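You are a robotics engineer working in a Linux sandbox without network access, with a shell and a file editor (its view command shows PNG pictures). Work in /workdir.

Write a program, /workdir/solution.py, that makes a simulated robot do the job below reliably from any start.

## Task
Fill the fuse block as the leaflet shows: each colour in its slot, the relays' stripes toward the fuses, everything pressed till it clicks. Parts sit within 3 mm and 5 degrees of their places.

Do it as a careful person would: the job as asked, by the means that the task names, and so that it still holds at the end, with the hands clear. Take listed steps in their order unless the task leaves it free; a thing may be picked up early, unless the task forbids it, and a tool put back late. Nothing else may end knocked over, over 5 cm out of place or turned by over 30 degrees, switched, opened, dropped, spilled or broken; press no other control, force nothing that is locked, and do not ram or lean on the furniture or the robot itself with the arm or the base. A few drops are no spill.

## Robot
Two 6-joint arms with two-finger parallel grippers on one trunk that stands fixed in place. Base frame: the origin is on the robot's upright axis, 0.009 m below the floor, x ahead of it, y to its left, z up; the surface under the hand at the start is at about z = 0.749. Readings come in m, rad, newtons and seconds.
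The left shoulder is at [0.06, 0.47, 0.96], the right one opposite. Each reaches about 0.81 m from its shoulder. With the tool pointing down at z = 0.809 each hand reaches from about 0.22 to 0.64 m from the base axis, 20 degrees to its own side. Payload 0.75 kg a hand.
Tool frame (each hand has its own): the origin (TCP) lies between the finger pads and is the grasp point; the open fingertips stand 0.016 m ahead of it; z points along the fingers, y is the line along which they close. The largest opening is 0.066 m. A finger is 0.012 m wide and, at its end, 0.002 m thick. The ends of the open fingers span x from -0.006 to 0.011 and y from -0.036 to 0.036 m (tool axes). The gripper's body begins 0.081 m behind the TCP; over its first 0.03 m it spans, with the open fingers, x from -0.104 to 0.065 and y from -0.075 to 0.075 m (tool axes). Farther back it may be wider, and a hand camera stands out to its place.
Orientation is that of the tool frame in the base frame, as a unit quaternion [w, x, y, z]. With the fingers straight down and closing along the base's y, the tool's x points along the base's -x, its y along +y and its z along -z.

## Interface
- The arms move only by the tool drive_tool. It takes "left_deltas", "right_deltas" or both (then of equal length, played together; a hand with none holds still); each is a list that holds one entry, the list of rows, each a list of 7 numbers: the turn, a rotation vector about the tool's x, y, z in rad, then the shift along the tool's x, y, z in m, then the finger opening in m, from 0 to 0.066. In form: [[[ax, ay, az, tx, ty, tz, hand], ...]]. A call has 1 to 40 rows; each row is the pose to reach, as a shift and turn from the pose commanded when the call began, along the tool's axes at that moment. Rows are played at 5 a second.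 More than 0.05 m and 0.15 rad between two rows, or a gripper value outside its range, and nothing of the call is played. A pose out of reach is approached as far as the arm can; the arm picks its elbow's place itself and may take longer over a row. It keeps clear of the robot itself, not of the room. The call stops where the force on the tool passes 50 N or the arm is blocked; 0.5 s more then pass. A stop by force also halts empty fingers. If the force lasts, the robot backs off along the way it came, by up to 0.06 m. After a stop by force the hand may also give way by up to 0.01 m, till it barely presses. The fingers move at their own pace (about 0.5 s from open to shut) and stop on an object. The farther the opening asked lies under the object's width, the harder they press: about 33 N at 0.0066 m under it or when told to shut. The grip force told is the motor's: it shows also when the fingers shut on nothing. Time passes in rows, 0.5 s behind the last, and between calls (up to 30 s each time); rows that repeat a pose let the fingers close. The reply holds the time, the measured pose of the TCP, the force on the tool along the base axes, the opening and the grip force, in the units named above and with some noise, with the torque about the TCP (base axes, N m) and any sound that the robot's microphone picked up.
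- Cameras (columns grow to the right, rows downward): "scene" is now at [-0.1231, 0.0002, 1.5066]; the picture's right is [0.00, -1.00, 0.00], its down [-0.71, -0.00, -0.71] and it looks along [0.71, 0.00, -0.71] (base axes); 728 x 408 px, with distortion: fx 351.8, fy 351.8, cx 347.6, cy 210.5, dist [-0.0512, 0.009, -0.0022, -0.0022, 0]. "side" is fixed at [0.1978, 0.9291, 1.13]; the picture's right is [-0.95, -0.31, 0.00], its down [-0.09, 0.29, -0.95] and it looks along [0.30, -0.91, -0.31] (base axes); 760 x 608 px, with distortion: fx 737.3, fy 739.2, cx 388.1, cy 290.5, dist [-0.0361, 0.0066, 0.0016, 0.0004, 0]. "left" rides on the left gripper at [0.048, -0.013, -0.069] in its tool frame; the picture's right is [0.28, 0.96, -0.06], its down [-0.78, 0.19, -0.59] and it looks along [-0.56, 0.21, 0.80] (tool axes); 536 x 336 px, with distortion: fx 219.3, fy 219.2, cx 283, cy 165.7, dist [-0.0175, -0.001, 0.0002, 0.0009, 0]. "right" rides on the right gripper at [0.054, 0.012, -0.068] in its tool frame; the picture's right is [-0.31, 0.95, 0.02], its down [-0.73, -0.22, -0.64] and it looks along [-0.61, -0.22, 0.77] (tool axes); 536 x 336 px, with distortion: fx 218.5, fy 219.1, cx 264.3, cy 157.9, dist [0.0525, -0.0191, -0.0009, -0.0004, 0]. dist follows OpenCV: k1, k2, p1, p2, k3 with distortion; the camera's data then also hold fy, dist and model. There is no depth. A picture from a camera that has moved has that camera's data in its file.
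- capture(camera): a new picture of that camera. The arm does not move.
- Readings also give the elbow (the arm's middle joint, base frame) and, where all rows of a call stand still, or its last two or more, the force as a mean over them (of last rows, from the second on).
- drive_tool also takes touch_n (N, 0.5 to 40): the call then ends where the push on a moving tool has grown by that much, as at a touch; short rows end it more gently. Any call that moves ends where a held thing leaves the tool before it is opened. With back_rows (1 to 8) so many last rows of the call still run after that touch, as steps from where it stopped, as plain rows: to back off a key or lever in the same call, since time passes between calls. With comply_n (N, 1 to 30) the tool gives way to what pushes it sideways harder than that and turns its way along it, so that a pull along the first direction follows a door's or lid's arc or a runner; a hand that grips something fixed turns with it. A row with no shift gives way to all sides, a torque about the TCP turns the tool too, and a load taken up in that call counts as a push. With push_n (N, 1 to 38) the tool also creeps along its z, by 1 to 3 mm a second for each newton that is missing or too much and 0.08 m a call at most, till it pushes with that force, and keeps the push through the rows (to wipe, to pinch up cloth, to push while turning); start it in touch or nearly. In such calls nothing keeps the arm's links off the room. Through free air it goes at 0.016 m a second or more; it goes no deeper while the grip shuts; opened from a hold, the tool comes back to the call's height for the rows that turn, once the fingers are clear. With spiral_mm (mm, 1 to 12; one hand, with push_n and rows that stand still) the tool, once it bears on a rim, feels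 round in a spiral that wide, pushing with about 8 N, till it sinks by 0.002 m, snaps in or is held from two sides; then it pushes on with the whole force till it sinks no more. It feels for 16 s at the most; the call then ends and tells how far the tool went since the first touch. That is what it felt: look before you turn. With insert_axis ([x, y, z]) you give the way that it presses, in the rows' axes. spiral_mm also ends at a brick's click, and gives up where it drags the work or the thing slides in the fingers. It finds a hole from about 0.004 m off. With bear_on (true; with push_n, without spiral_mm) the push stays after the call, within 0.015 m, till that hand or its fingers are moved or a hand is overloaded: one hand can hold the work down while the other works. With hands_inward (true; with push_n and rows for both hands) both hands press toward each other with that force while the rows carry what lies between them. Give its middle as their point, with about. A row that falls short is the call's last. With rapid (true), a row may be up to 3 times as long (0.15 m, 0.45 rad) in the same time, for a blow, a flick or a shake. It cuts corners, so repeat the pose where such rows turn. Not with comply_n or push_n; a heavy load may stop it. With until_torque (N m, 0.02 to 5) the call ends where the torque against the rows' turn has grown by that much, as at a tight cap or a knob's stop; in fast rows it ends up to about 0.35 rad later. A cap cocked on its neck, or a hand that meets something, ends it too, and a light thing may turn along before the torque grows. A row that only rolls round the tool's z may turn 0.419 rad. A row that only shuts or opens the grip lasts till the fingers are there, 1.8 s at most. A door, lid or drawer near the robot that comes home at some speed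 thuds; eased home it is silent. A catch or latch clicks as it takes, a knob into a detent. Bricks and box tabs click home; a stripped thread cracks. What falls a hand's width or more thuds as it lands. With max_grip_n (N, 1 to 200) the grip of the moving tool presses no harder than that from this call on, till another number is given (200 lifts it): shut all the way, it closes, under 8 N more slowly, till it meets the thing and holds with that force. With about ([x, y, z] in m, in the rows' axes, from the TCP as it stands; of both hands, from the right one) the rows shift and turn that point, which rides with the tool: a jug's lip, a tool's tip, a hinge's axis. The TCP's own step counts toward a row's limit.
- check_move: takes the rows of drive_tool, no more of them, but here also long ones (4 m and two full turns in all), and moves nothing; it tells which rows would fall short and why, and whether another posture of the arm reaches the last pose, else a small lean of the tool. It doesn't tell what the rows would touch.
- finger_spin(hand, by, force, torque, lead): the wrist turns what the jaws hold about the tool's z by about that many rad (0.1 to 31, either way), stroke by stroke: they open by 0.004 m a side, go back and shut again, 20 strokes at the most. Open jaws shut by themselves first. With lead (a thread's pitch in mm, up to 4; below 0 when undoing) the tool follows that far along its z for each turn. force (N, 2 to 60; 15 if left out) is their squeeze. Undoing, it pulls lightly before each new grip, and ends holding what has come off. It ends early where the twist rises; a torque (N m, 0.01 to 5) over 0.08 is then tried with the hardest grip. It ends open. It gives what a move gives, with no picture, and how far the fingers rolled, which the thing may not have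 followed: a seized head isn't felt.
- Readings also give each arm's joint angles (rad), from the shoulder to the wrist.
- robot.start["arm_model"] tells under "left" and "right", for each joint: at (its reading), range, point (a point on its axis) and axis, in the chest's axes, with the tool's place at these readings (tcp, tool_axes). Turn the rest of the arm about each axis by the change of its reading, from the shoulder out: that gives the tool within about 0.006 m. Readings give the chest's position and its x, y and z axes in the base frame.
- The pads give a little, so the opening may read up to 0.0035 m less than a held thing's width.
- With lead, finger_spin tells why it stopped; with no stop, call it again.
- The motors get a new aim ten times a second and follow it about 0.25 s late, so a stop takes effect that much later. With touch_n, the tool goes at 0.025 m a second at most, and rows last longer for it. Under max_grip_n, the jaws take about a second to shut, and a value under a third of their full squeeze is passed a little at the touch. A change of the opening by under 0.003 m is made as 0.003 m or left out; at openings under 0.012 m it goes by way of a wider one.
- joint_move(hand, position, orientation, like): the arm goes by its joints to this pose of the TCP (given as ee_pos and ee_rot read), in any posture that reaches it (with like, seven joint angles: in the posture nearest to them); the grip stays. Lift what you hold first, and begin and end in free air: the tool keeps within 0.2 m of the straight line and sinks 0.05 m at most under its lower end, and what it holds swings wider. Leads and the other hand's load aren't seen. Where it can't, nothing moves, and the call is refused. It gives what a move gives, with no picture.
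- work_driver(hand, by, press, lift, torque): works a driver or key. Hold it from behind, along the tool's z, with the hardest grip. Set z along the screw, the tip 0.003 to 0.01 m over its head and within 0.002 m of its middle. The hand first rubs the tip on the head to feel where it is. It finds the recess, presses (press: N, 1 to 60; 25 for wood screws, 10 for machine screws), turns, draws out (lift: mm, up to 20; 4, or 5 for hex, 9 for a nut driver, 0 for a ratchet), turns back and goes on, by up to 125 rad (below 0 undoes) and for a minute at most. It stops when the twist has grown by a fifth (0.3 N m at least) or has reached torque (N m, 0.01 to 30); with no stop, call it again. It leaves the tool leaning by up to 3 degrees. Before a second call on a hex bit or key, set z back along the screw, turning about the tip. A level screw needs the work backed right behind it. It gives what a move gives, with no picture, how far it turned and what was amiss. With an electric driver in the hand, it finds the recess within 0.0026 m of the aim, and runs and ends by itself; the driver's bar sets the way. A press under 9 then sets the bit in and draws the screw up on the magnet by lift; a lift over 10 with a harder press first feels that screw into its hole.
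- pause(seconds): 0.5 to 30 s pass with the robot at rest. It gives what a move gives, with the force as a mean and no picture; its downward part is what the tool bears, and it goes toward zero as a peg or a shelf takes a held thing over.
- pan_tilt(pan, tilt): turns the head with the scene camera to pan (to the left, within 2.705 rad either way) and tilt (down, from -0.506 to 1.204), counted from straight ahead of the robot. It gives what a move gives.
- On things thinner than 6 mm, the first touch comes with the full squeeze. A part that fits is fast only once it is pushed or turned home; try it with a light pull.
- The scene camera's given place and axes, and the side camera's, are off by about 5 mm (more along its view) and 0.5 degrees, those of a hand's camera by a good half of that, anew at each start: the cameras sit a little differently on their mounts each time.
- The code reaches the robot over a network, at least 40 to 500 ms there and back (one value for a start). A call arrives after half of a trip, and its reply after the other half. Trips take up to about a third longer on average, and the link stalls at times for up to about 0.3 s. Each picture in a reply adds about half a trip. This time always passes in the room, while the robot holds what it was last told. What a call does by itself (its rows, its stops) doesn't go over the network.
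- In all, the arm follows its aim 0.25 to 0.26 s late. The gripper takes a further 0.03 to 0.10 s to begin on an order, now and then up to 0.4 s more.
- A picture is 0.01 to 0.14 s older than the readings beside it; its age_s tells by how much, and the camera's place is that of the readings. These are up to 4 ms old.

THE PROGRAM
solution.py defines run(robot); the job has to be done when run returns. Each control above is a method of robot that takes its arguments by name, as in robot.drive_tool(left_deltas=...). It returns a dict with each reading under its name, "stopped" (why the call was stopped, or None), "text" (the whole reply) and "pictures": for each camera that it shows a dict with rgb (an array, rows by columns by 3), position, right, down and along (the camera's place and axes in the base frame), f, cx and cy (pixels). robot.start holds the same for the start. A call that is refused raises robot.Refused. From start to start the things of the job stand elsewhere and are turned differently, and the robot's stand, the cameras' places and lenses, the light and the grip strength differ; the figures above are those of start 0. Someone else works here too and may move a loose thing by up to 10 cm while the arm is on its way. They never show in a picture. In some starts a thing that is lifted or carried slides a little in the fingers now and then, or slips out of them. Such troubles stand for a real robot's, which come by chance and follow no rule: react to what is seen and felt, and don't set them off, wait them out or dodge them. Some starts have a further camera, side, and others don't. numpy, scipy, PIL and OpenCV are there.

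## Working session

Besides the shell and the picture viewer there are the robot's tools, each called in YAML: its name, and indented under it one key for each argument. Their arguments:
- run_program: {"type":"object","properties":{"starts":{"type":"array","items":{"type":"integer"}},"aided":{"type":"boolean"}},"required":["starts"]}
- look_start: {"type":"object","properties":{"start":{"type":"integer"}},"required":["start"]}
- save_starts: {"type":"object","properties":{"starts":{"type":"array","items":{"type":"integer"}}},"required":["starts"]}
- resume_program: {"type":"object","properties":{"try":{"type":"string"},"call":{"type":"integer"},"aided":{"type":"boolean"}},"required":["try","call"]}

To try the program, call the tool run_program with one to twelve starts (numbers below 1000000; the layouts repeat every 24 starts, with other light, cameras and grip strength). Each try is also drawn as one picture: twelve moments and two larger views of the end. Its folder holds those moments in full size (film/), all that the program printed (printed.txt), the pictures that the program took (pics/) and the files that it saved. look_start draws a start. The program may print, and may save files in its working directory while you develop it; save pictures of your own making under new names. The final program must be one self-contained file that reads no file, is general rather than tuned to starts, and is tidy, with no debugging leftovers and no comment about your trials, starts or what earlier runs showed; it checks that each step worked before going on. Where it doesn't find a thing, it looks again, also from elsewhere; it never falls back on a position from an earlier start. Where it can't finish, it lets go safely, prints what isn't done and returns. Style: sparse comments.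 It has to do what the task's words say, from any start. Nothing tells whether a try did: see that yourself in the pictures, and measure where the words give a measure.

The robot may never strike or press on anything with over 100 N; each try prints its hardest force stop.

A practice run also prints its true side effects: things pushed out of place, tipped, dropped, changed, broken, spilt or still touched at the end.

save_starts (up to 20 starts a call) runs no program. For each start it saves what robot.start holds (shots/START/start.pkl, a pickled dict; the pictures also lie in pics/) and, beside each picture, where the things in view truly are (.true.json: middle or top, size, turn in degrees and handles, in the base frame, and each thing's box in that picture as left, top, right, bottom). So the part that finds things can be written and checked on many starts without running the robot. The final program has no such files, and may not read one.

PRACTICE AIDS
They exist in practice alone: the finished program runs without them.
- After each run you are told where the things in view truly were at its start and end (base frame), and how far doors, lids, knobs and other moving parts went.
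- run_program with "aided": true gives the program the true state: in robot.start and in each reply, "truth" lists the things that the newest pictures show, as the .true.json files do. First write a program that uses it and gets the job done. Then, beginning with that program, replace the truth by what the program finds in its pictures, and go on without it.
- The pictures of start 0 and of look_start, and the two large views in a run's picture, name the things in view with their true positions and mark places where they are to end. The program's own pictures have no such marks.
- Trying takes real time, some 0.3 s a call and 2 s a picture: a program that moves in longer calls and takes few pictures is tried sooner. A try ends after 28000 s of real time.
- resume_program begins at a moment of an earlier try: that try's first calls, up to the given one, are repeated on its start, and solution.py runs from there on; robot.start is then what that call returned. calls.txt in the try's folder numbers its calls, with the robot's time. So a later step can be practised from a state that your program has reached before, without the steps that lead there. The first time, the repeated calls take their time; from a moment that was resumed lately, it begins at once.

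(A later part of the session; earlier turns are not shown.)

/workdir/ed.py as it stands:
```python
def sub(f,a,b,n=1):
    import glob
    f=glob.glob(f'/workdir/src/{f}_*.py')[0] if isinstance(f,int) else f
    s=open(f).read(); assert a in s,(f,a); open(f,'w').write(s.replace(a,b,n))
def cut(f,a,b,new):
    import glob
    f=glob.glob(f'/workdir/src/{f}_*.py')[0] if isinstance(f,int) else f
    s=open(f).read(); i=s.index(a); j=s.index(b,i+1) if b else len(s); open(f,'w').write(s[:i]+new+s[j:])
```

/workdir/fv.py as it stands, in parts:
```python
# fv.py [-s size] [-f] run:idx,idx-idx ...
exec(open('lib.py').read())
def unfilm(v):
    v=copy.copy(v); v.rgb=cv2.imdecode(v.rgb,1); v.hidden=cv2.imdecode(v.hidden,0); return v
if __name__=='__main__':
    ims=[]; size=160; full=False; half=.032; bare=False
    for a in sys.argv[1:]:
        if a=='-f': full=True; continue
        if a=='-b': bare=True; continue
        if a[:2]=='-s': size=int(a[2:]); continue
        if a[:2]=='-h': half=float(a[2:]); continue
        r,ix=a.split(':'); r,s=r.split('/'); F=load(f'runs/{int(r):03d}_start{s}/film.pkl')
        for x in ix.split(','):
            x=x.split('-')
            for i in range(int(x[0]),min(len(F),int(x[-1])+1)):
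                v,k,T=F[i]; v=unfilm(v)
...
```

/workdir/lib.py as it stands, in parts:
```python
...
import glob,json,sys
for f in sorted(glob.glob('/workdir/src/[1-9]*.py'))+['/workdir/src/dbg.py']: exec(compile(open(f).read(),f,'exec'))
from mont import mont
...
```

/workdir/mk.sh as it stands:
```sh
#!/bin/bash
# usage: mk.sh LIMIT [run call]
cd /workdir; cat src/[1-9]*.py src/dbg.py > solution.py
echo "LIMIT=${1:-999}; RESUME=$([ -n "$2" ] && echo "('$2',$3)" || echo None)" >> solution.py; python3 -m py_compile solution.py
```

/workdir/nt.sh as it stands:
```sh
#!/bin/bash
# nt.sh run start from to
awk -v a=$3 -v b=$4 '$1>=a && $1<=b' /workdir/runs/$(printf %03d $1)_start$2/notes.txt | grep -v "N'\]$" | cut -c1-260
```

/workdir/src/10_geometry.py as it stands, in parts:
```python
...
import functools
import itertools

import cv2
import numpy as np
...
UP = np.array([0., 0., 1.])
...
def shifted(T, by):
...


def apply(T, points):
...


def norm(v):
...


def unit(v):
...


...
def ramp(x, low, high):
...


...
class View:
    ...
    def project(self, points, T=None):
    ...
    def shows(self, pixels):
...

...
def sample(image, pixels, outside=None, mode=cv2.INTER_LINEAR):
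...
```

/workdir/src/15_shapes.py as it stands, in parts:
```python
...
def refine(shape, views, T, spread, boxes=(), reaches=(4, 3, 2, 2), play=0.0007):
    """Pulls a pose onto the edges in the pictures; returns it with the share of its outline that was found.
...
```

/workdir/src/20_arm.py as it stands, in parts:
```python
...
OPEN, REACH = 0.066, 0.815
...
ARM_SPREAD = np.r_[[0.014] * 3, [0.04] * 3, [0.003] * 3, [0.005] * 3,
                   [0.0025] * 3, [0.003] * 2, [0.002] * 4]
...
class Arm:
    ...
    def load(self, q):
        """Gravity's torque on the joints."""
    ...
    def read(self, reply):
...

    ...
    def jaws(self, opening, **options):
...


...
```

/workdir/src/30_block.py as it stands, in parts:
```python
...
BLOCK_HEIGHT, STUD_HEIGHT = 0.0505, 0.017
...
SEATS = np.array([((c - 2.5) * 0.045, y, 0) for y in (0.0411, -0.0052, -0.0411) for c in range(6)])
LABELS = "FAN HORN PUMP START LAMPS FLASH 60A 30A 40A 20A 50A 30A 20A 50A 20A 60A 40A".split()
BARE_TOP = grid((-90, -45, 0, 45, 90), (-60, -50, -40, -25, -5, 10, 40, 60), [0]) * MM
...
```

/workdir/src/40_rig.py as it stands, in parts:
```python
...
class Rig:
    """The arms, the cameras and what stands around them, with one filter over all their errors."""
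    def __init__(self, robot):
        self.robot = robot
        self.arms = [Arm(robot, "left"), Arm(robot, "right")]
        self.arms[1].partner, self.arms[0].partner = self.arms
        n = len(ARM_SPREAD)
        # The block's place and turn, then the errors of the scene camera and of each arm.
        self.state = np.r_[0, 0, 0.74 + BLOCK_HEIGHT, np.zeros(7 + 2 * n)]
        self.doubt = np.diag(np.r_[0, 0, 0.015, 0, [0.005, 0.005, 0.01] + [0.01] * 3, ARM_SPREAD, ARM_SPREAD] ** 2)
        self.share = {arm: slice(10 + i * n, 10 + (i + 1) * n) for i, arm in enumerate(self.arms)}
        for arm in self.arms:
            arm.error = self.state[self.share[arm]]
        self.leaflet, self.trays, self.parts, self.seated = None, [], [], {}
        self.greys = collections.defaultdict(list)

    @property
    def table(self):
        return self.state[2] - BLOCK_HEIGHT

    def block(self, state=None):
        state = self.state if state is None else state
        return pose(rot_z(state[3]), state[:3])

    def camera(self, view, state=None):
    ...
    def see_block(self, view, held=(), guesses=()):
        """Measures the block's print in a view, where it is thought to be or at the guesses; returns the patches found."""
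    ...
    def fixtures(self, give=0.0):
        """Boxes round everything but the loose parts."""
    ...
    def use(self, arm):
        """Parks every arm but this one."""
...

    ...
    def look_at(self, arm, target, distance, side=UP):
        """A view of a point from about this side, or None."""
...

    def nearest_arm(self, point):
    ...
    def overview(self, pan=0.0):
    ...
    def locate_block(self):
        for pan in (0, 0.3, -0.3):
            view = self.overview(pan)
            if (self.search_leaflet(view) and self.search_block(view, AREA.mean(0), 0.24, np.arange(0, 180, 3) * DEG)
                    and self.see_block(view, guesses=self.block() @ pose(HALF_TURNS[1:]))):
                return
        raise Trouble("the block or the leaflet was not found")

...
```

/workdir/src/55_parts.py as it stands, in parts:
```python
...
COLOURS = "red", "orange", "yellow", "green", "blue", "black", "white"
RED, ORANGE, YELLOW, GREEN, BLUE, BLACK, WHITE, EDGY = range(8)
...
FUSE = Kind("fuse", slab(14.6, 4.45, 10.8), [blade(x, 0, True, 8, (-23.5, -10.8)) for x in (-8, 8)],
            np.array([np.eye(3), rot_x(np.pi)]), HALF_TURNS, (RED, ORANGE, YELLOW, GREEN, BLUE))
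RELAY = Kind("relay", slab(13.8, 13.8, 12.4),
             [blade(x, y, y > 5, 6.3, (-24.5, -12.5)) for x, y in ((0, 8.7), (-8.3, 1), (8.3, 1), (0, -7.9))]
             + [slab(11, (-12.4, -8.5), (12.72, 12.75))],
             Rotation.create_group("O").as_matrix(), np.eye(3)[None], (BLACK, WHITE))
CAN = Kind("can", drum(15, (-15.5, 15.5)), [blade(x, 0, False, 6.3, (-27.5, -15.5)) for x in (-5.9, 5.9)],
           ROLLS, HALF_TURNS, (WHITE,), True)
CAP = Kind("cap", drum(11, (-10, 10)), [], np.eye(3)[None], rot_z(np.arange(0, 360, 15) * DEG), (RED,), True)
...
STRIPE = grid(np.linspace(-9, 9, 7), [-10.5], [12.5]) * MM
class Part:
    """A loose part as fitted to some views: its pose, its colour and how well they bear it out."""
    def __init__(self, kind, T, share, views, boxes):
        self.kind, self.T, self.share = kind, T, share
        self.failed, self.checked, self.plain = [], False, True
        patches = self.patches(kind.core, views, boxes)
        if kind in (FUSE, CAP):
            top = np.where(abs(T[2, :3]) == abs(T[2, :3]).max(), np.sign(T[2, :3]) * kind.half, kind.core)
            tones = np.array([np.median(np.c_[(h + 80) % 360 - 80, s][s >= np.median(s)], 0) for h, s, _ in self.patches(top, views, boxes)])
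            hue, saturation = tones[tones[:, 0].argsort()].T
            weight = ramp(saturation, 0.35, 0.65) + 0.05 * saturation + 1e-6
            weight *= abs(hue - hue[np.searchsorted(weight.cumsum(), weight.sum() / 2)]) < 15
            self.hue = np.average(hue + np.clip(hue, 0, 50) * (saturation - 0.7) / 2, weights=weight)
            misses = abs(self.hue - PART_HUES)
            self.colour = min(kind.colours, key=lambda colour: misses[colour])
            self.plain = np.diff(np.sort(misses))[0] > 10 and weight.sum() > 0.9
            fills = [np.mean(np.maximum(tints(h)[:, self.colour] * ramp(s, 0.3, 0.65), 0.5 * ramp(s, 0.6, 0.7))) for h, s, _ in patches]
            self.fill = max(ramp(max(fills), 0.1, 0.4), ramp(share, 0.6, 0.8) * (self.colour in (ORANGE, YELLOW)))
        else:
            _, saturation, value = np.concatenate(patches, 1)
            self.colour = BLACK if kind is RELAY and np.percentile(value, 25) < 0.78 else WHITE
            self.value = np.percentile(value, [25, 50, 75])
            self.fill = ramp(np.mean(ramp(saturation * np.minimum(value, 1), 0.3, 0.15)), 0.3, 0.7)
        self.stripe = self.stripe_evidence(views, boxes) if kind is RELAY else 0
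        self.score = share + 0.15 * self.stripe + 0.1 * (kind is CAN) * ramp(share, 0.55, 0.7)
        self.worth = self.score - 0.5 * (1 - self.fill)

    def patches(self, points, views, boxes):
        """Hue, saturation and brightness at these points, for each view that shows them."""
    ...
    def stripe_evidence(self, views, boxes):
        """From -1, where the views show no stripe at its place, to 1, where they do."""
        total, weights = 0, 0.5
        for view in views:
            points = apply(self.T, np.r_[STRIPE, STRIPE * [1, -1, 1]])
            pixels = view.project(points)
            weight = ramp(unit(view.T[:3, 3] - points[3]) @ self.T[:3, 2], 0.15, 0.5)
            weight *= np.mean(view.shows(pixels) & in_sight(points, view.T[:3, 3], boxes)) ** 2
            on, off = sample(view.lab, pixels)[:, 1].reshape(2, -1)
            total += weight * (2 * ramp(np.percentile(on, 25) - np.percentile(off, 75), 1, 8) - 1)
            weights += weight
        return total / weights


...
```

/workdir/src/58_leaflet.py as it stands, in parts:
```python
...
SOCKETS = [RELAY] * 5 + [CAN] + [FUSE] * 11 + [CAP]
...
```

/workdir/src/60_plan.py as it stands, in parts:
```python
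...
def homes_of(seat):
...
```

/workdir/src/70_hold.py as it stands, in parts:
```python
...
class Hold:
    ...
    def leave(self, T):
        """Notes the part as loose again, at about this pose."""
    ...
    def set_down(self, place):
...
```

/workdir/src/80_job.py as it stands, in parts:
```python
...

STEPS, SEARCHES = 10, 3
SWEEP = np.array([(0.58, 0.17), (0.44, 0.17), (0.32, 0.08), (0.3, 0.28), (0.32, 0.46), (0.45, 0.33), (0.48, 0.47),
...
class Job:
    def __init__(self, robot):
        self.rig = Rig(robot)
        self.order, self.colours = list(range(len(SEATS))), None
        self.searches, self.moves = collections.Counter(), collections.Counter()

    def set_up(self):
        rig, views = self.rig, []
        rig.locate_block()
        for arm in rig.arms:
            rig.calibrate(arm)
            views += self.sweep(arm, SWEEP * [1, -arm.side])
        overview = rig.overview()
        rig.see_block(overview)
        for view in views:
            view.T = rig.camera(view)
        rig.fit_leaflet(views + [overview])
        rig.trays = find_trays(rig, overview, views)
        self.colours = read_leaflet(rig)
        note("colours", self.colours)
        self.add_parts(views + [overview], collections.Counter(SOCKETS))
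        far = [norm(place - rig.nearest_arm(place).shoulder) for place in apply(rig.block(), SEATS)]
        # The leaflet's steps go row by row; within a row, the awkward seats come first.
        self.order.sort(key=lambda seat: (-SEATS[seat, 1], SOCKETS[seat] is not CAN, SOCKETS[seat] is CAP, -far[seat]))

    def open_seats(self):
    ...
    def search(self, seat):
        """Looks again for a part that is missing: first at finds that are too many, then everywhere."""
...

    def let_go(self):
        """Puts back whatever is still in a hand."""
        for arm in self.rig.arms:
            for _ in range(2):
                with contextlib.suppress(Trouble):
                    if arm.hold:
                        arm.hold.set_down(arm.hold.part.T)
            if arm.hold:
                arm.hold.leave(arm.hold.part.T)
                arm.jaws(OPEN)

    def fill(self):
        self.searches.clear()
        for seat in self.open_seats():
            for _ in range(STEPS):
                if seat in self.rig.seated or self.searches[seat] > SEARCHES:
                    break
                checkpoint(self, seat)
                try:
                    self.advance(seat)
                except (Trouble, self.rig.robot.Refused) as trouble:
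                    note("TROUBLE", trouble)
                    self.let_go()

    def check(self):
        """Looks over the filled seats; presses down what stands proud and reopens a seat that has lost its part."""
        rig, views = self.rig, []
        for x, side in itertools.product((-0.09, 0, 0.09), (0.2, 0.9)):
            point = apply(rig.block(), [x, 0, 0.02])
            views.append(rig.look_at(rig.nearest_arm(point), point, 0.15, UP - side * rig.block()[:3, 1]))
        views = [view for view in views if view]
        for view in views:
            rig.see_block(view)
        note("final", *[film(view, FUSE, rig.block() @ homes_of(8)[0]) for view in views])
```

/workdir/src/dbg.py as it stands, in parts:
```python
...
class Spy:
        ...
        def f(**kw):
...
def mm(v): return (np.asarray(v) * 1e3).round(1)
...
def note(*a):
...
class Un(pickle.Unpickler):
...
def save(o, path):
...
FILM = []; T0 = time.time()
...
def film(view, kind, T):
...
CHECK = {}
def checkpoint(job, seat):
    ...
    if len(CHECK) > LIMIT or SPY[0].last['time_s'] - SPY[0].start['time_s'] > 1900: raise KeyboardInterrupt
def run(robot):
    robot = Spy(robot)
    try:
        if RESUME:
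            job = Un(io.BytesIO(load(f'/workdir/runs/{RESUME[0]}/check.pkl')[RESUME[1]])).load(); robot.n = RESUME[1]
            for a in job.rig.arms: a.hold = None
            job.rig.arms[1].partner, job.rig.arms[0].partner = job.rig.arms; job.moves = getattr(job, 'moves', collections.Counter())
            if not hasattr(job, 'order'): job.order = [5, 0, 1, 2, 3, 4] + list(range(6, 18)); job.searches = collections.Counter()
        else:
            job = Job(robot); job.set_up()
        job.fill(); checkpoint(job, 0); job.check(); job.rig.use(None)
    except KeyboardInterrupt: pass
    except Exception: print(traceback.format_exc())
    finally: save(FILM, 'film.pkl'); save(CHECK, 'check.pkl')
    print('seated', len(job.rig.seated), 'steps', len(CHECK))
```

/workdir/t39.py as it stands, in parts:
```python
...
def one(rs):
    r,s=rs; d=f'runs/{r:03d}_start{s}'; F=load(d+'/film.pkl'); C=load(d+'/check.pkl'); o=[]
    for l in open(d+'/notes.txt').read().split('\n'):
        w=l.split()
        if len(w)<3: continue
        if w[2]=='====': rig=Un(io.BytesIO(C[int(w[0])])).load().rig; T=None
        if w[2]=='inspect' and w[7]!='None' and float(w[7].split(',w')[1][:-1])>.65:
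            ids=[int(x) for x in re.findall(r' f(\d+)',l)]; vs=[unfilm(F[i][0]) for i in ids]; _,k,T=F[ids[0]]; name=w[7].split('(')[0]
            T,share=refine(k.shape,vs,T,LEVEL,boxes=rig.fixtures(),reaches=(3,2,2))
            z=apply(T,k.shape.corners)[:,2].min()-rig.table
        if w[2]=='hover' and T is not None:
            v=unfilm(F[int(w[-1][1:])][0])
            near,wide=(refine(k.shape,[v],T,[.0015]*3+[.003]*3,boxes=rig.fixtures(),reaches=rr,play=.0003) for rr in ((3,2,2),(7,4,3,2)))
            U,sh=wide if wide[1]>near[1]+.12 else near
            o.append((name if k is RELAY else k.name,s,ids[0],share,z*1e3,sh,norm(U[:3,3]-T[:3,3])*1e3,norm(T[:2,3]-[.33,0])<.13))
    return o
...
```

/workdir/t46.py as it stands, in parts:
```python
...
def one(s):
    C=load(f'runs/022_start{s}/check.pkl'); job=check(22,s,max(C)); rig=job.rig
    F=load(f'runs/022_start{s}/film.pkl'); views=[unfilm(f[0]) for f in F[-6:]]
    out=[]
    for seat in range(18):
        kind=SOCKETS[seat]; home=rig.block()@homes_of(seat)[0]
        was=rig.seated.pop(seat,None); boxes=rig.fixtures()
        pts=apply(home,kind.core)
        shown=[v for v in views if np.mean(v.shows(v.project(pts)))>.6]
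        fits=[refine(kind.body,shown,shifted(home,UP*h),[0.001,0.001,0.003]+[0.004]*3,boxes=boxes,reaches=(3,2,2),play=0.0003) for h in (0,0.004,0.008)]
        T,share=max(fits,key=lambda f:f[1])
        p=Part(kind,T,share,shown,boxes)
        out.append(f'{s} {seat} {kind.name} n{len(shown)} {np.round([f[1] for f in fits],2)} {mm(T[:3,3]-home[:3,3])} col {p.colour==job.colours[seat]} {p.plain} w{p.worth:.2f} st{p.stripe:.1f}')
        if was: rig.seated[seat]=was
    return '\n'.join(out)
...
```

View /workdir/v/a.png

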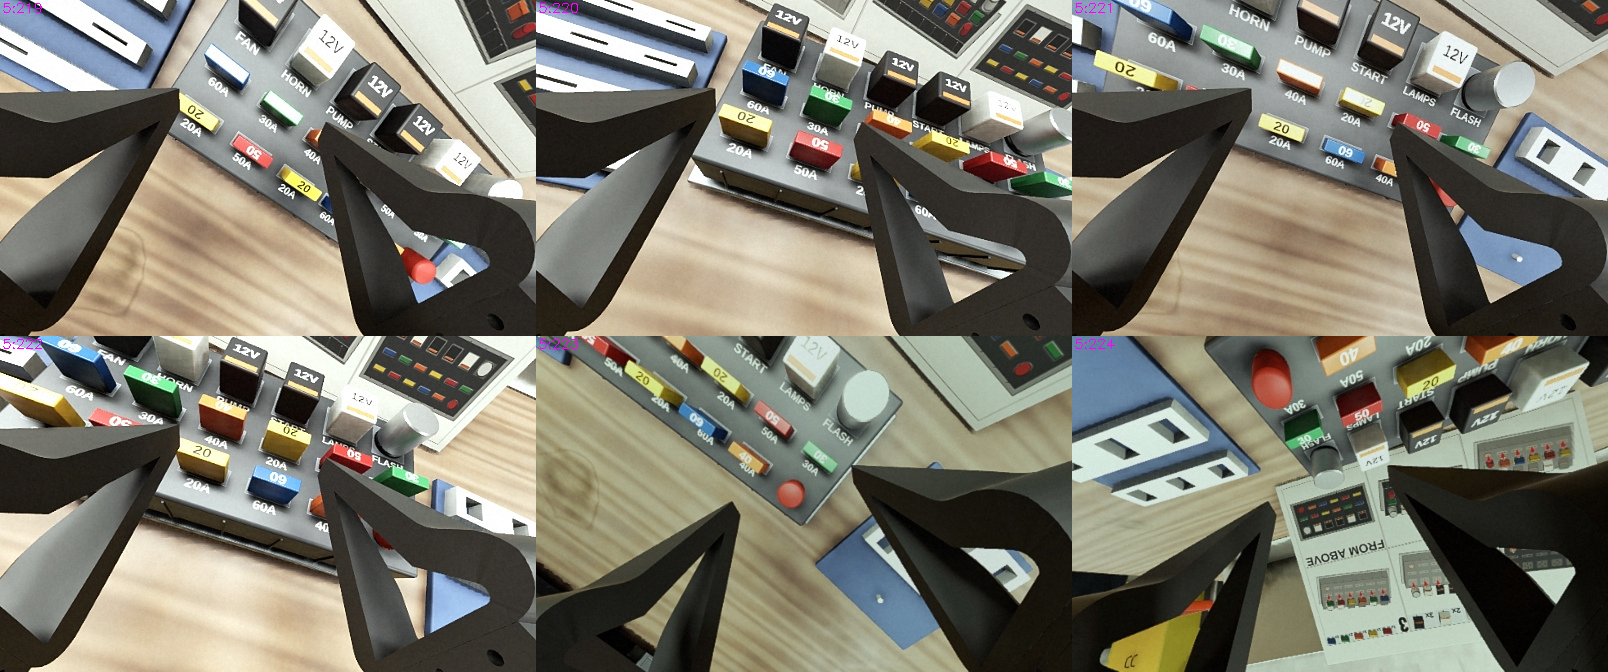

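```bash
cd /workdir && ls -d runs/019* runs/02[0-4]* | tr '\n' ' '; cat > t47.py <<'EOF'
exec(open('fv.py').read().split("if __name__")[0])
import re
def relays():
    for d in sorted(glob.glob('runs/02[0-2]_*')+glob.glob('runs/02[5-9]_*')+glob.glob('runs/03*')):
        try: F=load(d+'/film.pkl')
        except Exception as e: continue
        for l in open(d+'/notes.txt'):
            m=re.search(r'inspect (\w+) \d \S+ -> (\w+)-relay\(\S+t(\d+),w([\d.]+)\)',l)
            if m and float(m[4])>.7:
                ix=[int(i) for i in re.findall(r' f(\d+)',l)]
                yield d[5:].replace('_start','/')+f':{ix[0]}',m[2],int(m[3]),[unfilm(F[i][0]) for i in ix],F[ix[0]][2]
def ev(T,views,k,offs,lo,hi):
    total,weights=0,.5
    for view in views:
        points=apply(T,np.concatenate([STRIPE]+[STRIPE*[1,o,1] for o in offs])); pixels=view.project(points)
        w=ramp(unit(view.T[:3,3]-points[3])@T[:3,2],.15,.5)*np.mean(view.shows(pixels))**2
        on,*off=(sample(view.lab,pixels)@[0,1,k]).reshape(-1,7)
        total+=w*(2*ramp(np.percentile(on,25)-max(np.percentile(o,75) for o in off),lo,hi)-1); weights+=w
    return total/weights
if __name__=='__main__':
  V=[(0,[-1],1,8),(.5,[-1],2,12),(.5,[-1,.4],2,12),(1,[-1,.4],3,16)]
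  for name,col,tilt,views,T in relays():
    o=[]
    for v in V:
        e=[ev(T@A,views,*v) for A in RELAY.alike]; t=ev(T,views,*v); e=[x for x,A in zip(e,RELAY.alike) if np.trace(A)<3.9]
        o.append(f'{t:5.2f}/{max(e):5.2f}')
    p=Part(RELAY,T,0,views,())
    print(name.ljust(11),col,str(tilt).rjust(3),*o,p.value.round(2))
EOF
python3 t47.py
```

```text
runs/019_start0 runs/019_start2 runs/020_start0 runs/020_start1 runs/020_start2 runs/020_start3 runs/020_start4 runs/020_start5 runs/020_start6 runs/020_start7 runs/021_start2 runs/022_start0 runs/022_start1 runs/022_start3 runs/022_start4 runs/022_start5 runs/022_start6 runs/023_start5 runs/024_start5 020/0:12    black   0  0.81/ 0.00  0.86/ 0.00  0.86/ 0.00  0.86/ 0.00 [0.38 0.84 1.09]
020/0:19    white   1  0.57/ 0.00  0.85/ 0.00  0.72/ 0.00  0.84/ 0.00 [1.64 1.92 1.99]
020/0:26    black  90  0.67/ 0.00  0.67/ 0.00  0.67/ 0.00  0.67/ 0.00 [0.43 0.63 0.77]
020/0:34    black  90  0.67/ 0.00  0.67/ 0.00  0.67/ 0.00  0.67/ 0.00 [0.29 0.63 0.88]
020/0:39    black   0  0.43/ 0.00  0.44/ 0.00  0.29/ 0.00  0.29/ 0.41 [0.25 0.38 1.12]
020/0:46    white  90  0.67/ 0.00  0.67/ 0.21  0.67/ 0.00  0.67/ 0.00 [1.6  1.75 1.78]
020/0:51    white   0  0.86/ 0.00  0.86/ 0.00  0.86/ 0.00  0.86/ 0.00 [1.6  1.71 1.81]
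020/0:58    black 180  0.00/ 0.00  0.00/ 0.00  0.00/ 0.00  0.00/ 0.00 [0.18 0.31 0.57]
020/0:63    black  90  0.64/ 0.00  0.64/ 0.00  0.64/ 0.00  0.64/ 0.00 [0.24 0.41 0.52]
020/0:68    black  90  0.67/ 0.00  0.67/ 0.59  0.67/ 0.00  0.67/ 0.00 [0.41 0.58 0.75]
020/1:7     black   1  0.86/ 0.00  0.86/ 0.00  0.29/ 0.00  0.29/ 0.00 [0.12 0.49 0.72]
020/1:14    black  90  0.67/ 0.00  0.67/ 0.00  0.67/ 0.00  0.67/ 0.00 [0.15 0.4  0.61]
020/1:19    black  90  0.63/ 0.00  0.63/ 0.00  0.63/ 0.00  0.63/ 0.00 [0.24 0.35 0.44]
020/1:28    white  10  0.86/ 0.00  0.86/ 0.00  0.86/ 0.00  0.86/ 0.00 [1.13 1.54 1.85]
020/1:35    white  91  0.46/ 0.00  0.08/ 0.00 -0.27/ 0.00 -0.42/ 0.00 [1.45 1.75 1.78]
020/1:39    white  90  0.39/ 0.00  0.10/ 0.00 -0.50/ 0.00 -0.50/ 0.00 [1.15 1.81 1.95]
020/1:42    white  90  0.61/ 0.00  0.61/ 0.00  0.61/ 0.00  0.61/ 0.00 [1.13 1.75 1.88]
020/1:45    white  90  0.67/ 0.00  0.67/ 0.00  0.67/ 0.00  0.67/ 0.00 [1.11 1.81 2.01]
020/1:48    white  90  0.62/ 0.00  0.62/ 0.00  0.62/ 0.00  0.62/ 0.00 [1.14 1.76 1.78]
020/1:51    white  90  0.62/ 0.00  0.62/ 0.00  0.62/ 0.00  0.62/ 0.00 [1.1  1.73 1.81]
020/1:54    black  90  0.64/ 0.33  0.64/ 0.62  0.64/ 0.62  0.64/ 0.62 [0.27 0.52 0.78]
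020/1:59    black  90  0.65/ 0.00  0.65/ 0.00  0.65/ 0.00  0.65/ 0.00 [0.11 0.37 0.44]
020/1:64    black  90  0.65/ 0.00  0.65/ 0.00  0.65/ 0.00  0.65/ 0.00 [0.09 0.32 0.4 ]
020/1:69    black  90  0.66/ 0.00  0.66/ 0.00  0.66/ 0.00  0.66/ 0.00 [0.09 0.33 0.39]
020/1:74    black  90  0.47/ 0.00  0.47/ 0.00  0.47/ 0.00  0.47/ 0.00 [0.19 0.38 0.47]
020/1:79    black  90  0.65/ 0.00  0.65/ 0.00  0.65/ 0.00  0.65/ 0.00 [0.1  0.36 0.44]
020/2:19    black  72  0.76/ 0.00  0.76/ 0.00  0.76/ 0.00  0.76/ 0.00 [0.19 0.3  0.54]
020/2:26    white  90  0.67/ 0.00  0.67/ 0.00  0.67/ 0.00  0.67/ 0.00 [1.47 1.47 1.47]
020/2:33    black   0  0.63/ 0.00  0.86/ 0.00  0.74/ 0.00  0.85/ 0.00 [0.2  0.52 0.75]
020/2:40    black  90  0.67/ 0.00  0.67/ 0.00  0.67/ 0.00  0.67/ 0.00 [0.5  0.61 0.78]
020/2:47    white   0  0.86/ 0.00  0.86/ 0.00  0.86/ 0.00  0.86/ 0.00 [1.32 1.47 1.47]
020/4:7     white  90  0.67/ 0.00  0.67/ 0.00  0.67/ 0.00  0.67/ 0.00 [1.76 1.89 1.97]
020/4:12    white  90  0.67/ 0.00  0.67/ 0.01  0.67/ 0.00  0.67/ 0.00 [1.56 1.96 1.97]
020/4:19    black   0  0.53/ 0.00  0.54/ 0.00  0.29/ 0.00  0.29/ 0.00 [0.13 0.45 0.75]
020/4:26    black  90  0.60/ 0.04  0.60/ 0.42  0.60/ 0.00  0.60/ 0.00 [0.48 0.68 0.87]
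020/4:31    black   0  0.86/ 0.00  0.86/ 0.00  0.86/ 0.00  0.86/ 0.00 [0.2  0.37 0.74]
020/4:38    black  90  0.64/ 0.00  0.64/ 0.00  0.64/ 0.00  0.64/ 0.00 [0.28 0.48 0.66]
020/4:55    white   0  0.86/ 0.00  0.86/ 0.00  0.86/ 0.00  0.86/ 0.00 [1.57 1.87 1.97]
020/5:7     black   0 -0.30/ 0.00  0.86/ 0.00  0.86/ 0.00  0.86/ 0.00 [0.47 0.61 0.81]
020/5:14    white   0  0.28/ 0.00  0.86/ 0.00  0.86/ 0.00  0.86/ 0.00 [1.43 1.54 1.57]
020/5:26    white  90  0.67/ 0.00  0.67/ 0.00  0.67/ 0.00  0.67/ 0.00 [1.55 1.62 1.64]
020/5:38    white  90  0.19/ 0.00  0.03/ 0.00 -0.63/ 0.00 -0.67/ 0.00 [1.63 1.74 1.76]
020/5:50    white  90  0.66/ 0.00  0.66/ 0.00  0.66/ 0.00  0.66/ 0.00 [1.63 1.69 1.72]
020/5:62    white  90  0.67/ 0.00  0.67/ 0.00  0.67/ 0.00  0.48/ 0.00 [1.56 1.57 1.59]
020/5:74    white  90  0.65/ 0.00  0.65/ 0.15  0.65/ 0.00  0.65/ 0.00 [1.54 1.65 1.76]
020/5:86    black  90  0.64/ 0.00  0.64/ 0.00  0.64/ 0.00  0.64/ 0.00 [0.51 0.67 0.88]
020/5:94    black  90  0.67/ 0.00  0.67/ 0.00  0.67/ 0.00  0.67/ 0.00 [0.44 0.73 0.99]
020/5:99    black   0  0.48/ 0.00  0.86/ 0.00  0.86/ 0.00  0.86/ 0.00 [0.27 0.46 1.11]
020/5:106   white  90  0.57/ 0.00  0.57/ 0.04  0.57/ 0.00  0.57/ 0.00 [1.53 1.57 1.62]
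020/5:111   white  90  0.67/ 0.00  0.67/ 0.00  0.67/ 0.00  0.67/ 0.00 [1.75 1.78 1.78]
020/5:126   black  90  0.00/ 0.00  0.00/ 0.00  0.00/ 0.00  0.00/ 0.00 [0.5  0.72 1.01]
020/5:129   black  90  0.00/ 0.00  0.00/ 0.00  0.00/ 0.00  0.00/ 0.00 [0.41 0.71 1.06]
020/5:132   black  90  0.00/ 0.00  0.00/ 0.00  0.00/ 0.00  0.00/ 0.00 [0.46 0.69 0.93]
020/5:135   black  90  0.00/ 0.00  0.00/ 0.00  0.00/ 0.00  0.00/ 0.00 [0.53 0.74 0.96]
020/5:138   black  90  0.00/ 0.00  0.00/ 0.00  0.00/ 0.00  0.00/ 0.00 [0.44 0.64 1.03]
022/0:12    black  90  0.67/ 0.00  0.67/ 0.00  0.67/ 0.00  0.67/ 0.00 [0.27 0.48 0.62]
022/0:19    white  90  0.67/ 0.00  0.67/ 0.04  0.67/ 0.00  0.67/ 0.00 [1.63 1.85 1.85]
022/0:26    black   0  0.83/ 0.00  0.86/ 0.00  0.86/ 0.00  0.86/ 0.00 [0.42 0.9  1.3 ]
022/0:33    white   0  0.44/ 0.00  0.86/ 0.00  0.86/ 0.00  0.86/ 0.00 [1.67 1.9  2.05]
022/0:44    white   0  0.86/ 0.00  0.86/ 0.00  0.86/ 0.00  0.86/ 0.00 [1.62 1.75 1.86]
022/0:51    black  90  0.67/ 0.00  0.67/ 0.00  0.67/ 0.00  0.67/ 0.00 [0.45 0.6  0.73]
022/0:56    black  90  0.67/ 0.00  0.67/ 0.00  0.67/ 0.00  0.67/ 0.00 [0.21 0.3  0.59]
022/0:66    black   1  0.44/ 0.00  0.48/ 0.00  0.29/ 0.00  0.29/ 0.00 [0.4  0.78 1.24]
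022/0:69    black   0  0.86/ 0.00  0.86/ 0.00  0.86/ 0.00  0.86/ 0.00 [0.37 0.61 0.78]
022/1:7     black  90  0.65/ 0.16  0.65/ 0.63  0.65/ 0.47  0.65/ 0.50 [0.28 0.42 0.76]
022/1:12    black  90  0.64/ 0.00  0.64/ 0.00  0.64/ 0.00  0.64/ 0.00 [0.2  0.36 0.45]
022/1:19    black   1  0.86/ 0.00  0.86/ 0.00  0.86/ 0.00  0.86/ 0.00 [0.13 0.47 0.65]
022/1:26    white  92  0.34/ 0.00  0.30/ 0.00 -0.11/ 0.00 -0.17/ 0.00 [1.44 1.64 1.77]
022/1:31    white   1  0.86/ 0.00  0.86/ 0.00  0.86/ 0.00  0.86/ 0.00 [1.84 2.14 2.36]
022/1:38    white   0  0.86/ 0.00  0.85/ 0.00  0.85/ 0.00  0.76/ 0.00 [1.17 1.53 1.65]
022/1:45    black  90  0.67/ 0.00  0.67/ 0.00  0.67/ 0.00  0.67/ 0.00 [0.12 0.4  0.56]
022/1:50    black  90  0.67/ 0.00  0.67/ 0.00  0.67/ 0.00  0.67/ 0.00 [0.21 0.32 0.56]
022/1:55    black  90  0.67/ 0.00  0.67/ 0.00  0.67/ 0.00  0.67/ 0.00 [0.2  0.58 0.7 ]
022/1:60    black  90  0.67/ 0.00  0.67/ 0.00  0.67/ 0.00  0.67/ 0.00 [0.17 0.56 0.65]
022/1:65    black  90  0.67/ 0.00  0.67/ 0.00  0.67/ 0.00  0.67/ 0.00 [0.17 0.57 0.68]
022/1:70    black  90  0.67/ 0.00  0.67/ 0.00  0.67/ 0.00  0.67/ 0.00 [0.21 0.6  0.71]
022/1:75    black  90  0.67/ 0.00  0.67/ 0.00  0.67/ 0.00  0.67/ 0.00 [0.16 0.59 0.73]
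022/1:80    black  91  0.67/ 0.00  0.67/ 0.00  0.67/ 0.00  0.67/ 0.00 [0.14 0.56 0.67]
022/1:85    black  90  0.67/ 0.00  0.67/ 0.00  0.67/ 0.00  0.67/ 0.00 [0.18 0.56 0.65]
022/1:90    black  90  0.67/ 0.00  0.67/ 0.00  0.67/ 0.00  0.67/ 0.00 [0.17 0.57 0.66]
022/3:7     black  90  0.35/ 0.00  0.35/ 0.00  0.35/ 0.00  0.35/ 0.00 [0.63 0.79 0.95]
022/3:12    black  90  0.67/ 0.00  0.67/ 0.00  0.67/ 0.00  0.67/ 0.00 [0.36 0.69 0.8 ]
022/3:19    white   1  0.86/ 0.00  0.86/ 0.00  0.86/ 0.00  0.86/ 0.00 [1.29 1.52 1.64]
022/3:26    black   0  0.78/ 0.00  0.86/ 0.00  0.72/ 0.00  0.80/ 0.00 [0.26 0.85 1.17]
022/3:33    black  90  0.67/ 0.00  0.67/ 0.08  0.67/ 0.00  0.67/ 0.00 [0.49 0.62 0.78]
022/3:40    white  90  0.67/ 0.00  0.67/ 0.00  0.67/ 0.00  0.67/ 0.00 [1.4  1.58 1.61]
022/3:47    white  90  0.65/ 0.00  0.65/ 0.00  0.65/ 0.00  0.65/ 0.00 [1.28 1.48 1.58]
022/3:51    white  90  0.67/ 0.00  0.67/ 0.38  0.67/ 0.00  0.67/ 0.00 [1.54 1.55 1.56]
022/4:7     white  90  0.67/ 0.00  0.67/ 0.00  0.67/ 0.00  0.67/ 0.00 [1.51 1.99 1.99]
022/4:12    white  90  0.67/ 0.00  0.67/ 0.00  0.67/ 0.00  0.67/ 0.00 [1.79 1.99 1.99]
022/4:19    black  90  0.59/ 0.00  0.59/ 0.17  0.59/ 0.00  0.59/ 0.00 [0.4  0.5  0.71]
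022/4:26    black   0  0.76/ 0.00  0.86/ 0.00  0.38/ 0.00  0.41/ 0.00 [0.28 0.68 0.9 ]
022/4:31    black  90  0.67/ 0.00  0.67/ 0.00  0.67/ 0.00  0.67/ 0.00 [0.2  0.25 0.43]
022/4:36    black  90  0.67/ 0.00  0.67/ 0.16  0.67/ 0.00  0.67/ 0.00 [0.47 0.6  0.73]
022/4:43    black  90  0.65/ 0.00  0.65/ 0.00  0.65/ 0.00  0.65/ 0.00 [0.29 0.51 0.68]
022/4:50    white   0  0.86/ 0.00  0.86/ 0.00  0.86/ 0.00  0.86/ 0.00 [1.59 1.97 1.99]
022/5:7     black  90  0.67/ 0.00  0.67/ 0.00  0.67/ 0.00  0.67/ 0.00 [0.47 0.58 0.73]
022/5:30    white  90  0.66/ 0.00  0.66/ 0.00  0.66/ 0.00  0.66/ 0.00 [1.54 1.64 1.66]
022/5:40    black   0 -0.18/ 0.00  0.86/ 0.00  0.86/ 0.00  0.86/ 0.00 [0.39 0.6  0.78]
022/5:45    black  90  0.67/ 0.00  0.67/ 0.00  0.67/ 0.00  0.67/ 0.00 [0.28 0.37 0.57]
022/5:52    white   1  0.13/ 0.00  0.86/ 0.00  0.86/ 0.00  0.86/ 0.00 [1.34 1.58 1.71]
022/5:60    white  90  0.67/ 0.00  0.67/ 0.00  0.67/ 0.00  0.67/ 0.00 [1.21 1.83 1.83]
022/5:65    white   1 -0.14/ 0.00  0.86/ 0.23  0.86/ 0.00  0.86/ 0.00 [1.55 1.83 1.83]
022/5:77    black  90  0.49/ 0.00  0.49/ 0.00  0.49/ 0.00  0.49/ 0.00 [0.51 0.73 0.93]
022/5:82    black  90  0.65/ 0.00  0.65/ 0.00  0.65/ 0.00  0.65/ 0.00 [0.29 0.41 0.65]
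022/5:87    black  90  0.67/ 0.00  0.67/ 0.00  0.67/ 0.00  0.67/ 0.00 [0.28 0.6  0.86]
022/5:92    black  89  0.67/ 0.00  0.67/ 0.00 -0.67/ 0.00 -0.67/ 0.00 [0.32 0.53 0.76]
022/6:12    white   1  0.86/ 0.00  0.86/ 0.00  0.86/ 0.00  0.86/ 0.00 [1.82 2.02 2.12]
022/6:19    black  90  0.51/ 0.00  0.51/ 0.00  0.51/ 0.00  0.51/ 0.00 [0.39 0.53 0.68]
022/6:24    black  90  0.67/ 0.00  0.67/ 0.00  0.67/ 0.00  0.67/ 0.00 [0.27 0.62 0.74]
022/6:29    black  90  0.67/ 0.00  0.67/ 0.00  0.67/ 0.00  0.67/ 0.00 [0.39 0.66 0.82]
022/6:33    black  91  0.67/ 0.00  0.67/ 0.00  0.67/ 0.00  0.67/ 0.00 [0.42 0.63 0.77]
022/6:38    black  90  0.67/ 0.00  0.67/ 0.00  0.67/ 0.00  0.67/ 0.00 [0.16 0.64 0.77]
022/6:43    black  90  0.67/ 0.00  0.67/ 0.00  0.67/ 0.00  0.67/ 0.00 [0.31 0.64 0.75]
022/6:48    black  90  0.67/ 0.00  0.67/ 0.00  0.67/ 0.00  0.67/ 0.00 [0.16 0.63 0.77]
022/6:53    black  90  0.67/ 0.00  0.67/ 0.00  0.67/ 0.00  0.67/ 0.00 [0.32 0.6  0.69]
022/6:58    black  90  0.67/ 0.00  0.67/ 0.00  0.67/ 0.00  0.67/ 0.00 [0.16 0.71 0.82]
022/6:63    black  90  0.67/ 0.00  0.67/ 0.00  0.67/ 0.00  0.67/ 0.00 [0.28 0.63 0.77]
022/6:68    black  91  0.65/ 0.00  0.65/ 0.00  0.65/ 0.00  0.65/ 0.00 [0.17 0.47 0.57]
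022/6:73    black  90  0.67/ 0.00  0.67/ 0.00  0.67/ 0.00  0.67/ 0.00 [0.41 0.7  0.9 ]
022/6:83    black   0  0.84/ 0.00  0.86/ 0.00  0.30/ 0.00  0.29/ 0.00 [0.19 0.53 0.84]
022/6:90    black  91  0.67/ 0.00  0.67/ 0.00  0.67/ 0.00  0.67/ 0.00 [0.22 0.31 0.48]
022/6:101   black  90  0.70/ 0.00  0.70/ 0.00  0.48/ 0.00  0.48/ 0.00 [0.31 0.45 0.58]
022/6:108   white  90  0.67/ 0.00  0.67/ 0.00  0.67/ 0.00  0.67/ 0.00 [1.9  2.14 2.16]
022/6:119   white  90  0.67/ 0.00  0.67/ 0.05  0.67/ 0.00  0.67/ 0.00 [1.91 2.03 2.08]
```

```bash
cd /workdir && cat > t48.py <<'EOF'
exec(open('t47.py').read().split("\nif __name__")[0])
def feat(T,views,boxes=()):
    p=Part(RELAY,T,0,views,boxes); kind=RELAY
    top = np.where(abs(T[2, :3]) == abs(T[2, :3]).max(), np.sign(T[2, :3]) * kind.half, kind.core)
    P=p.patches(top,views,boxes); v=np.concatenate(P,1)[2]
    return p.value[0],np.percentile(v,25),min(np.median(x[2]) for x in P),np.percentile(v,25)+p.value[0], len(P)
R=collections.defaultdict(list)
for name,col,tilt,views,T in relays(): R['insp',col].append(feat(T,views))
for s in [0,1,3,4,5]:
    C=load(f'runs/022_start{s}/check.pkl'); job=check(22,s,max(C)); rig=job.rig
    F=load(f'runs/022_start{s}/film.pkl'); views=[unfilm(f[0]) for f in F[-6:]]
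    for seat in range(5):
        was=rig.seated.pop(seat,None)
        if was: R['final',COLOURS[job.colours[seat]]].append(feat(rig.block()@was[1],views,rig.fixtures())); rig.seated[seat]=was
for k,v in R.items(): print(k,len(v)); print(np.percentile(v,[0,5,50,95,100],axis=0).T.round(2))
EOF
python3 t48.py; sed -n 1,60p t2.py; sed -n 1,40p t3.py
```

```text
('insp', 'black') 82
[[0.09 0.12 0.28 0.5  0.63]
 [0.13 0.18 0.4  0.66 0.83]
 [0.1  0.14 0.31 0.62 0.71]
 [0.23 0.33 0.63 1.09 1.38]
 [3.   3.   3.   3.   3.  ]]
('insp', 'white') 43
[[1.1  1.13 1.54 1.84 1.91]
 [1.47 1.49 1.72 1.99 2.17]
 [1.47 1.47 1.71 1.99 2.21]
 [2.62 2.77 3.14 3.86 4.01]
 [3.   3.   3.   3.   3.  ]]
('final', 'black') 14
[[0.07 0.08 0.11 0.14 0.14]
 [0.64 0.65 0.75 0.85 0.88]
 [0.58 0.58 0.73 0.88 0.94]
 [0.75 0.75 0.85 0.98 1.01]
 [3.   3.   6.   6.   6.  ]]
('final', 'white') 10
[[0.62 0.65 0.75 1.01 1.02]
 [1.59 1.6  1.77 1.94 1.99]
 [1.55 1.57 1.67 1.94 1.99]
 [2.29 2.3  2.57 2.83 2.88]
 [3.   3.45 5.5  6.   6.  ]]
exec(open('lib.py').read())
KN={'blade fuse':FUSE,'cube relay':RELAY,'flasher can':CAN}
def one(s):
    D,rig=prep2(s); t0=time.time(); vs=D['survey']+[D['scene']]
    for v in vs: find_paints(rig,v)
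    sp=[(0,WHITE,p) for sh,T in rig.trays if sh is TRAYS[1] for p in apply(T,POCKETS)]+[x for x in spot_paints(rig,vs) if x[0]>.15]
    parts=find_parts(rig,vs,sp,collections.Counter(SOCKETS))
    for P in parts:
        P.ims=[crop(v,P.T[:3,3],[(P.kind.shape,P.T)],128,text=f'{s} {P.kind.name} {COLOURS[P.colour]}' if not i else f'{P.worth:.2f} {P.fill:.2f} {P.margin:.2f}') for i,v in enumerate(views_of(rig,vs,P.T[:3,3],2))]
    save(parts,f'cache/parts{s}.pkl'); print(s,len(sp),len(parts),round(time.time()-t0),end='; ',flush=True)
pmap(one,eval(sys.argv[1]) if sys.argv[1:] else sorted(RUNS))
exec(open('lib.py').read())
KN={'blade fuse':FUSE,'cube relay':RELAY,'flasher can':CAN}
ims=[];G=[]
for s in sorted(RUNS):
    parts=load(f'cache/parts{s}.pkl'); tr=[t for t in truth(s) if t['name'] in KN]
    C=np.array([apply(P.T,[0,0,-.006]) for P in parts]); off=np.median([C[norm(C-t['centre']).argmin()]-t['centre'] for t in tr],0); bad=[]
    for t in tr:
        i=norm(C-off-t['centre']).argmin(); P=parts[i]; e=norm(C[i]-off-t['centre']); dt=abs(np.arccos(P.T[2,2])/DEG-t['tilt'])
        if e>.005 or dt>12 or P.kind is not KN[t['name']] or i>17: bad.append(f"[{t['name'][-5:]} {t['centre'][:2]} t{t['tilt']}: #{i} {P.kind.name} e{e*1e3:.0f} dt{dt:.0f}]")
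        else: G.append(P)
    top=parts[:18]
    print(s,''.join(sorted('ROYGBKW'[P.colour] if P.kind in(FUSE,RELAY) else 'c' if P.kind is CAN else 'p' for P in top)),np.round([P.worth for P in parts[15:21]],2),*bad)
    for P in [p for p in parts if p.worth<.66]: ims+=(P.ims*2)[:2]
for k in KINDS[:3]: print(k.name,np.percentile([P.share for P in G if P.kind is k],(0,5,50)),np.percentile([P.fill for P in G if P.kind is k],(0,5,50)))
print(np.sort([P.value for P in G if P.kind is RELAY],0).T[:,50:85].round(2))
mont(ims,'v/a.png',16)
```

```bash
cd /workdir && cat > e2.py <<'EOF'
from ed import *
sub(30,'LABELS = ','SEATS[-1, 1] = -0.0431\nLABELS = ')
sub(55,'on, off = sample(view.lab, pixels)[:, 1].reshape(2, -1)','on, off = (sample(view.lab, pixels) @ [0, 1, 0.3]).reshape(2, -1)')
sub(55,'np.percentile(off, 75), 1, 8)','np.percentile(off, 75), 1.5, 10)')
sub(55,'''        patches = self.patches(kind.core, views, boxes)
        if kind in (FUSE, CAP):
            top = np.where(abs(T[2, :3]) == abs(T[2, :3]).max(), np.sign(T[2, :3]) * kind.half, kind.core)
''','''        top = np.where(abs(T[2, :3]) == abs(T[2, :3]).max(), np.sign(T[2, :3]) * kind.half, kind.core)
        patches, tops = (self.patches(points, views, boxes) for points in (kind.core, top))
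        if kind in (FUSE, CAP):
''')
sub(55,'for h, s, _ in self.patches(top, views, boxes)]','for h, s, _ in tops]')
sub(55,'''            self.colour = BLACK if kind is RELAY and np.percentile(value, 25) < 0.78 else WHITE
            self.value = np.percentile(value, [25, 50, 75])
''','''            shade = (np.percentile(value, 25) + np.percentile(np.concatenate(tops, 1)[2], 25)) / 2
            self.colour = BLACK if kind is RELAY and shade < 0.9 else WHITE
            self.plain = kind is CAN or abs(shade - 0.9) > 0.15
            self.value = np.array([shade] * 3)  # dev
''')
cut(40,'        # The block\'s place and turn, then','    @property','''        # The block's place and turn, then the errors of the scene camera and of each arm.
        self.state = np.zeros(10 + 2 * n)
        self.share = {arm: slice(10 + i * n, 10 + (i + 1) * n) for i, arm in enumerate(self.arms)}
        for arm in self.arms:
            arm.error = self.state[self.share[arm]]
        self.forget()

    def forget(self):
        self.state[:], self.state[2] = 0, 0.74 + BLOCK_HEIGHT
        self.doubt = np.diag(np.r_[0, 0, 0.015, 0, [0.005, 0.005, 0.01] + [0.01] * 3, ARM_SPREAD, ARM_SPREAD] ** 2)
        self.leaflet, self.trays, self.parts, self.seated = None, [], [], {}
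        self.greys = collections.defaultdict(list)

''')
sub(40,'view = self.overview(pan)','view = self.overview(pan + np.random.uniform(-0.04, 0.04))')
sub(80,'        rig.locate_block()\n','        rig.forget()\n        rig.locate_block()\n')
sub(10,'import itertools\n','import itertools\nimport time\n')
sub(80,'STEPS, SEARCHES = 10, 3','STEPS, SEARCHES, PATIENCE = 10, 2, 5 * 3600')
sub(80,'        self.rig = Rig(robot)\n','        self.rig, self.deadline = Rig(robot), time.time() + PATIENCE\n')
cut(80,'    def let_go(self):',None,'''    def let_go(self):
        """Puts back whatever is still in a hand."""
        for arm in self.rig.arms:
            for _ in range(2):
                with contextlib.suppress(Trouble, self.rig.robot.Refused):
                    if arm.hold:
                        arm.hold.set_down(arm.hold.part.T)
            if arm.hold:
                arm.hold.leave(arm.hold.part.T)
                arm.jaws(OPEN)

    def attempt(self, step, *arguments):
        """Runs a step; if it fails, frees the hands and returns False."""
        try:
            step(*arguments)
            return True
        except Exception as trouble:
            note("TROUBLE", trouble, "" if isinstance(trouble, Trouble) else traceback.format_exc().replace("\\n", " | "))
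            print(f"A step failed: {trouble}")
            self.let_go()
            return False

    def fill(self, seats):
        self.searches.clear()
        for seat in seats:
            for _ in range(STEPS):
                if seat in self.rig.seated or self.searches[seat] > SEARCHES or time.time() > self.deadline:
                    break
                checkpoint(self, seat)
                self.attempt(self.advance, seat)

    def check(self):
        """Looks over the filled seats, and reopens those whose part stands proud or is gone."""
        rig, views = self.rig, []
        for x, side in itertools.product((-0.09, 0, 0.09), (0.2, 0.9)):
            point = apply(rig.block(), [x, 0, 0.02])
            view = rig.look_at(rig.nearest_arm(point), point, 0.15, UP - side * rig.block()[:3, 1])
            if view and rig.see_block(view):
                views.append(view)
        note("final", *[film(view, FUSE, rig.block() @ homes_of(8)[0]) for view in views])
        for seat in list(rig.seated):
            kind, home = rig.seated.pop(seat)
            place, boxes = rig.block() @ home, rig.fixtures()
            shown = [view for view in views if view.shows(view.project(apply(place, kind.core))).mean() > 0.6]
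            (_, flush), *raised = (refine(kind.body, shown, shifted(place, UP * height), [0.001, 0.001, 0.003] + [0.004] * 3,
                                          boxes, (3, 2, 2), 0.0003) for height in (0, 0.004, 0.008))
            T, share = max(raised, key=lambda fit: fit[1])
            note("  check", seat, len(shown), round(flush, 2), round(share, 2), mm(T[2, 3] - place[2, 3]))
            if len(shown) > 1 and share > max(0.55, flush + 0.1) and T[2, 3] - place[2, 3] > 0.003:
                rig.parts.append(Part(kind, T, share, shown, boxes))
                rig.parts[-1].colour = self.colours[seat]
            elif len(shown) < 2 or flush > 0.43:
                rig.seated[seat] = kind, home

    def work(self):
        for row in (0, 0, 1, 1, 2, 2):
            self.fill(self.order[6 * row:6 * row + 6])
        for _ in range(2):
            checkpoint(self, 0)
            self.attempt(self.check)
            if not self.open_seats():
                break
            self.fill(self.order)


def run(robot):
    job = Job(robot)
    if any(job.attempt(job.set_up) for _ in range(3)):
        job.work()
    job.attempt(job.rig.use, None)
    for seat in job.open_seats():
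        print(f"Not done: the {SOCKETS[seat].name} in row {seat // 6 + 1}, place {seat % 6 + 1}.")
    print(f"{len(job.rig.seated)} of {len(SEATS)} parts are seated.")
''')
cut('/workdir/src/dbg.py','def run(robot):',None,'''real_run = run
def run(robot):
    robot = Spy(robot)
    try:
        if RESUME:
            job = Un(io.BytesIO(load(f'/workdir/runs/{RESUME[0]}/check.pkl')[RESUME[1]])).load(); robot.n = RESUME[1]
            for a in job.rig.arms: a.hold = None
            job.rig.arms[1].partner, job.rig.arms[0].partner = job.rig.arms; job.moves = getattr(job, 'moves', collections.Counter()); job.deadline = time.time() + 1e5
            job.work(); job.rig.use(None)
        else: real_run(robot)
    except KeyboardInterrupt: print('cut short')
    except Exception: print(traceback.format_exc())
    finally: save(FILM, 'film.pkl'); save(CHECK, 'check.pkl')
    print('steps', len(CHECK))
''')
sub('/workdir/src/dbg.py','> 1900','> 2300')
EOF
python3 e2.py && ./mk.sh 70 && cat > t49.py <<'EOF'
exec(open('lib.py').read())
job=check(22,3,307); rig=job.rig; arm=rig.arms[0]
part=min(rig.parts,key=lambda p:norm(p.T[:2,3]-[.27,.27])); point=part.T[:3,3]
print(arm.q, arm.parked, rig.arms[1].q, rig.arms[1].parked)
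EOF
python3 t49.py; ./nt.sh 22 3 300 316
```

```text
[-0.3592 -0.3386  1.8486  0.0075  1.2951 -2.435 ] True [0.5028 0.665  1.5324 1.0229 0.6341 1.471 ] False
300 579.0   held 0.83 [-0.4 -0.2  1.1] [ 0.   0.3 -0. ] f57
300 579.0   block 18 0.4 [ 0.4  0.1 -0.  -0.4]
301 580.8     settle [ 0.5  0.3 -0.6]
302 583.3   height -3.8 [-1.1  1.4] False
303 584.5   press 12 3.9 [2.1, 1.8, 7.8] False
304 585.6    # drive_tool ['heard: snap']
304 585.6   press 20 -2.0 [7.4, 6.9, 11.4] True
307 590.0 SEATED 4
307 590.0 ==== seat 8 fuse orange cpu 153 wall 962 rss 744
307 590.0  plan 2.0 0.7 0 orange-fuse(0.27,0.27,t90,w0.92)
310 597.6     tight way -11.3
314 604.3  inspect left 3 orange-fuse(0.27,0.27,t90,w0.92) -> orange-fuse(0.27,0.27,t90,w0.87) [ 0.   0.5 -1.3] 0.36 34 f58 f59 f60
314 604.3  take 3.0 tilt 30 60 lean 0  [-0. -4. -1.] 29.2 42.2
316 608.9   hover 0.81 [-1.6  0.2  1.8] f61
```

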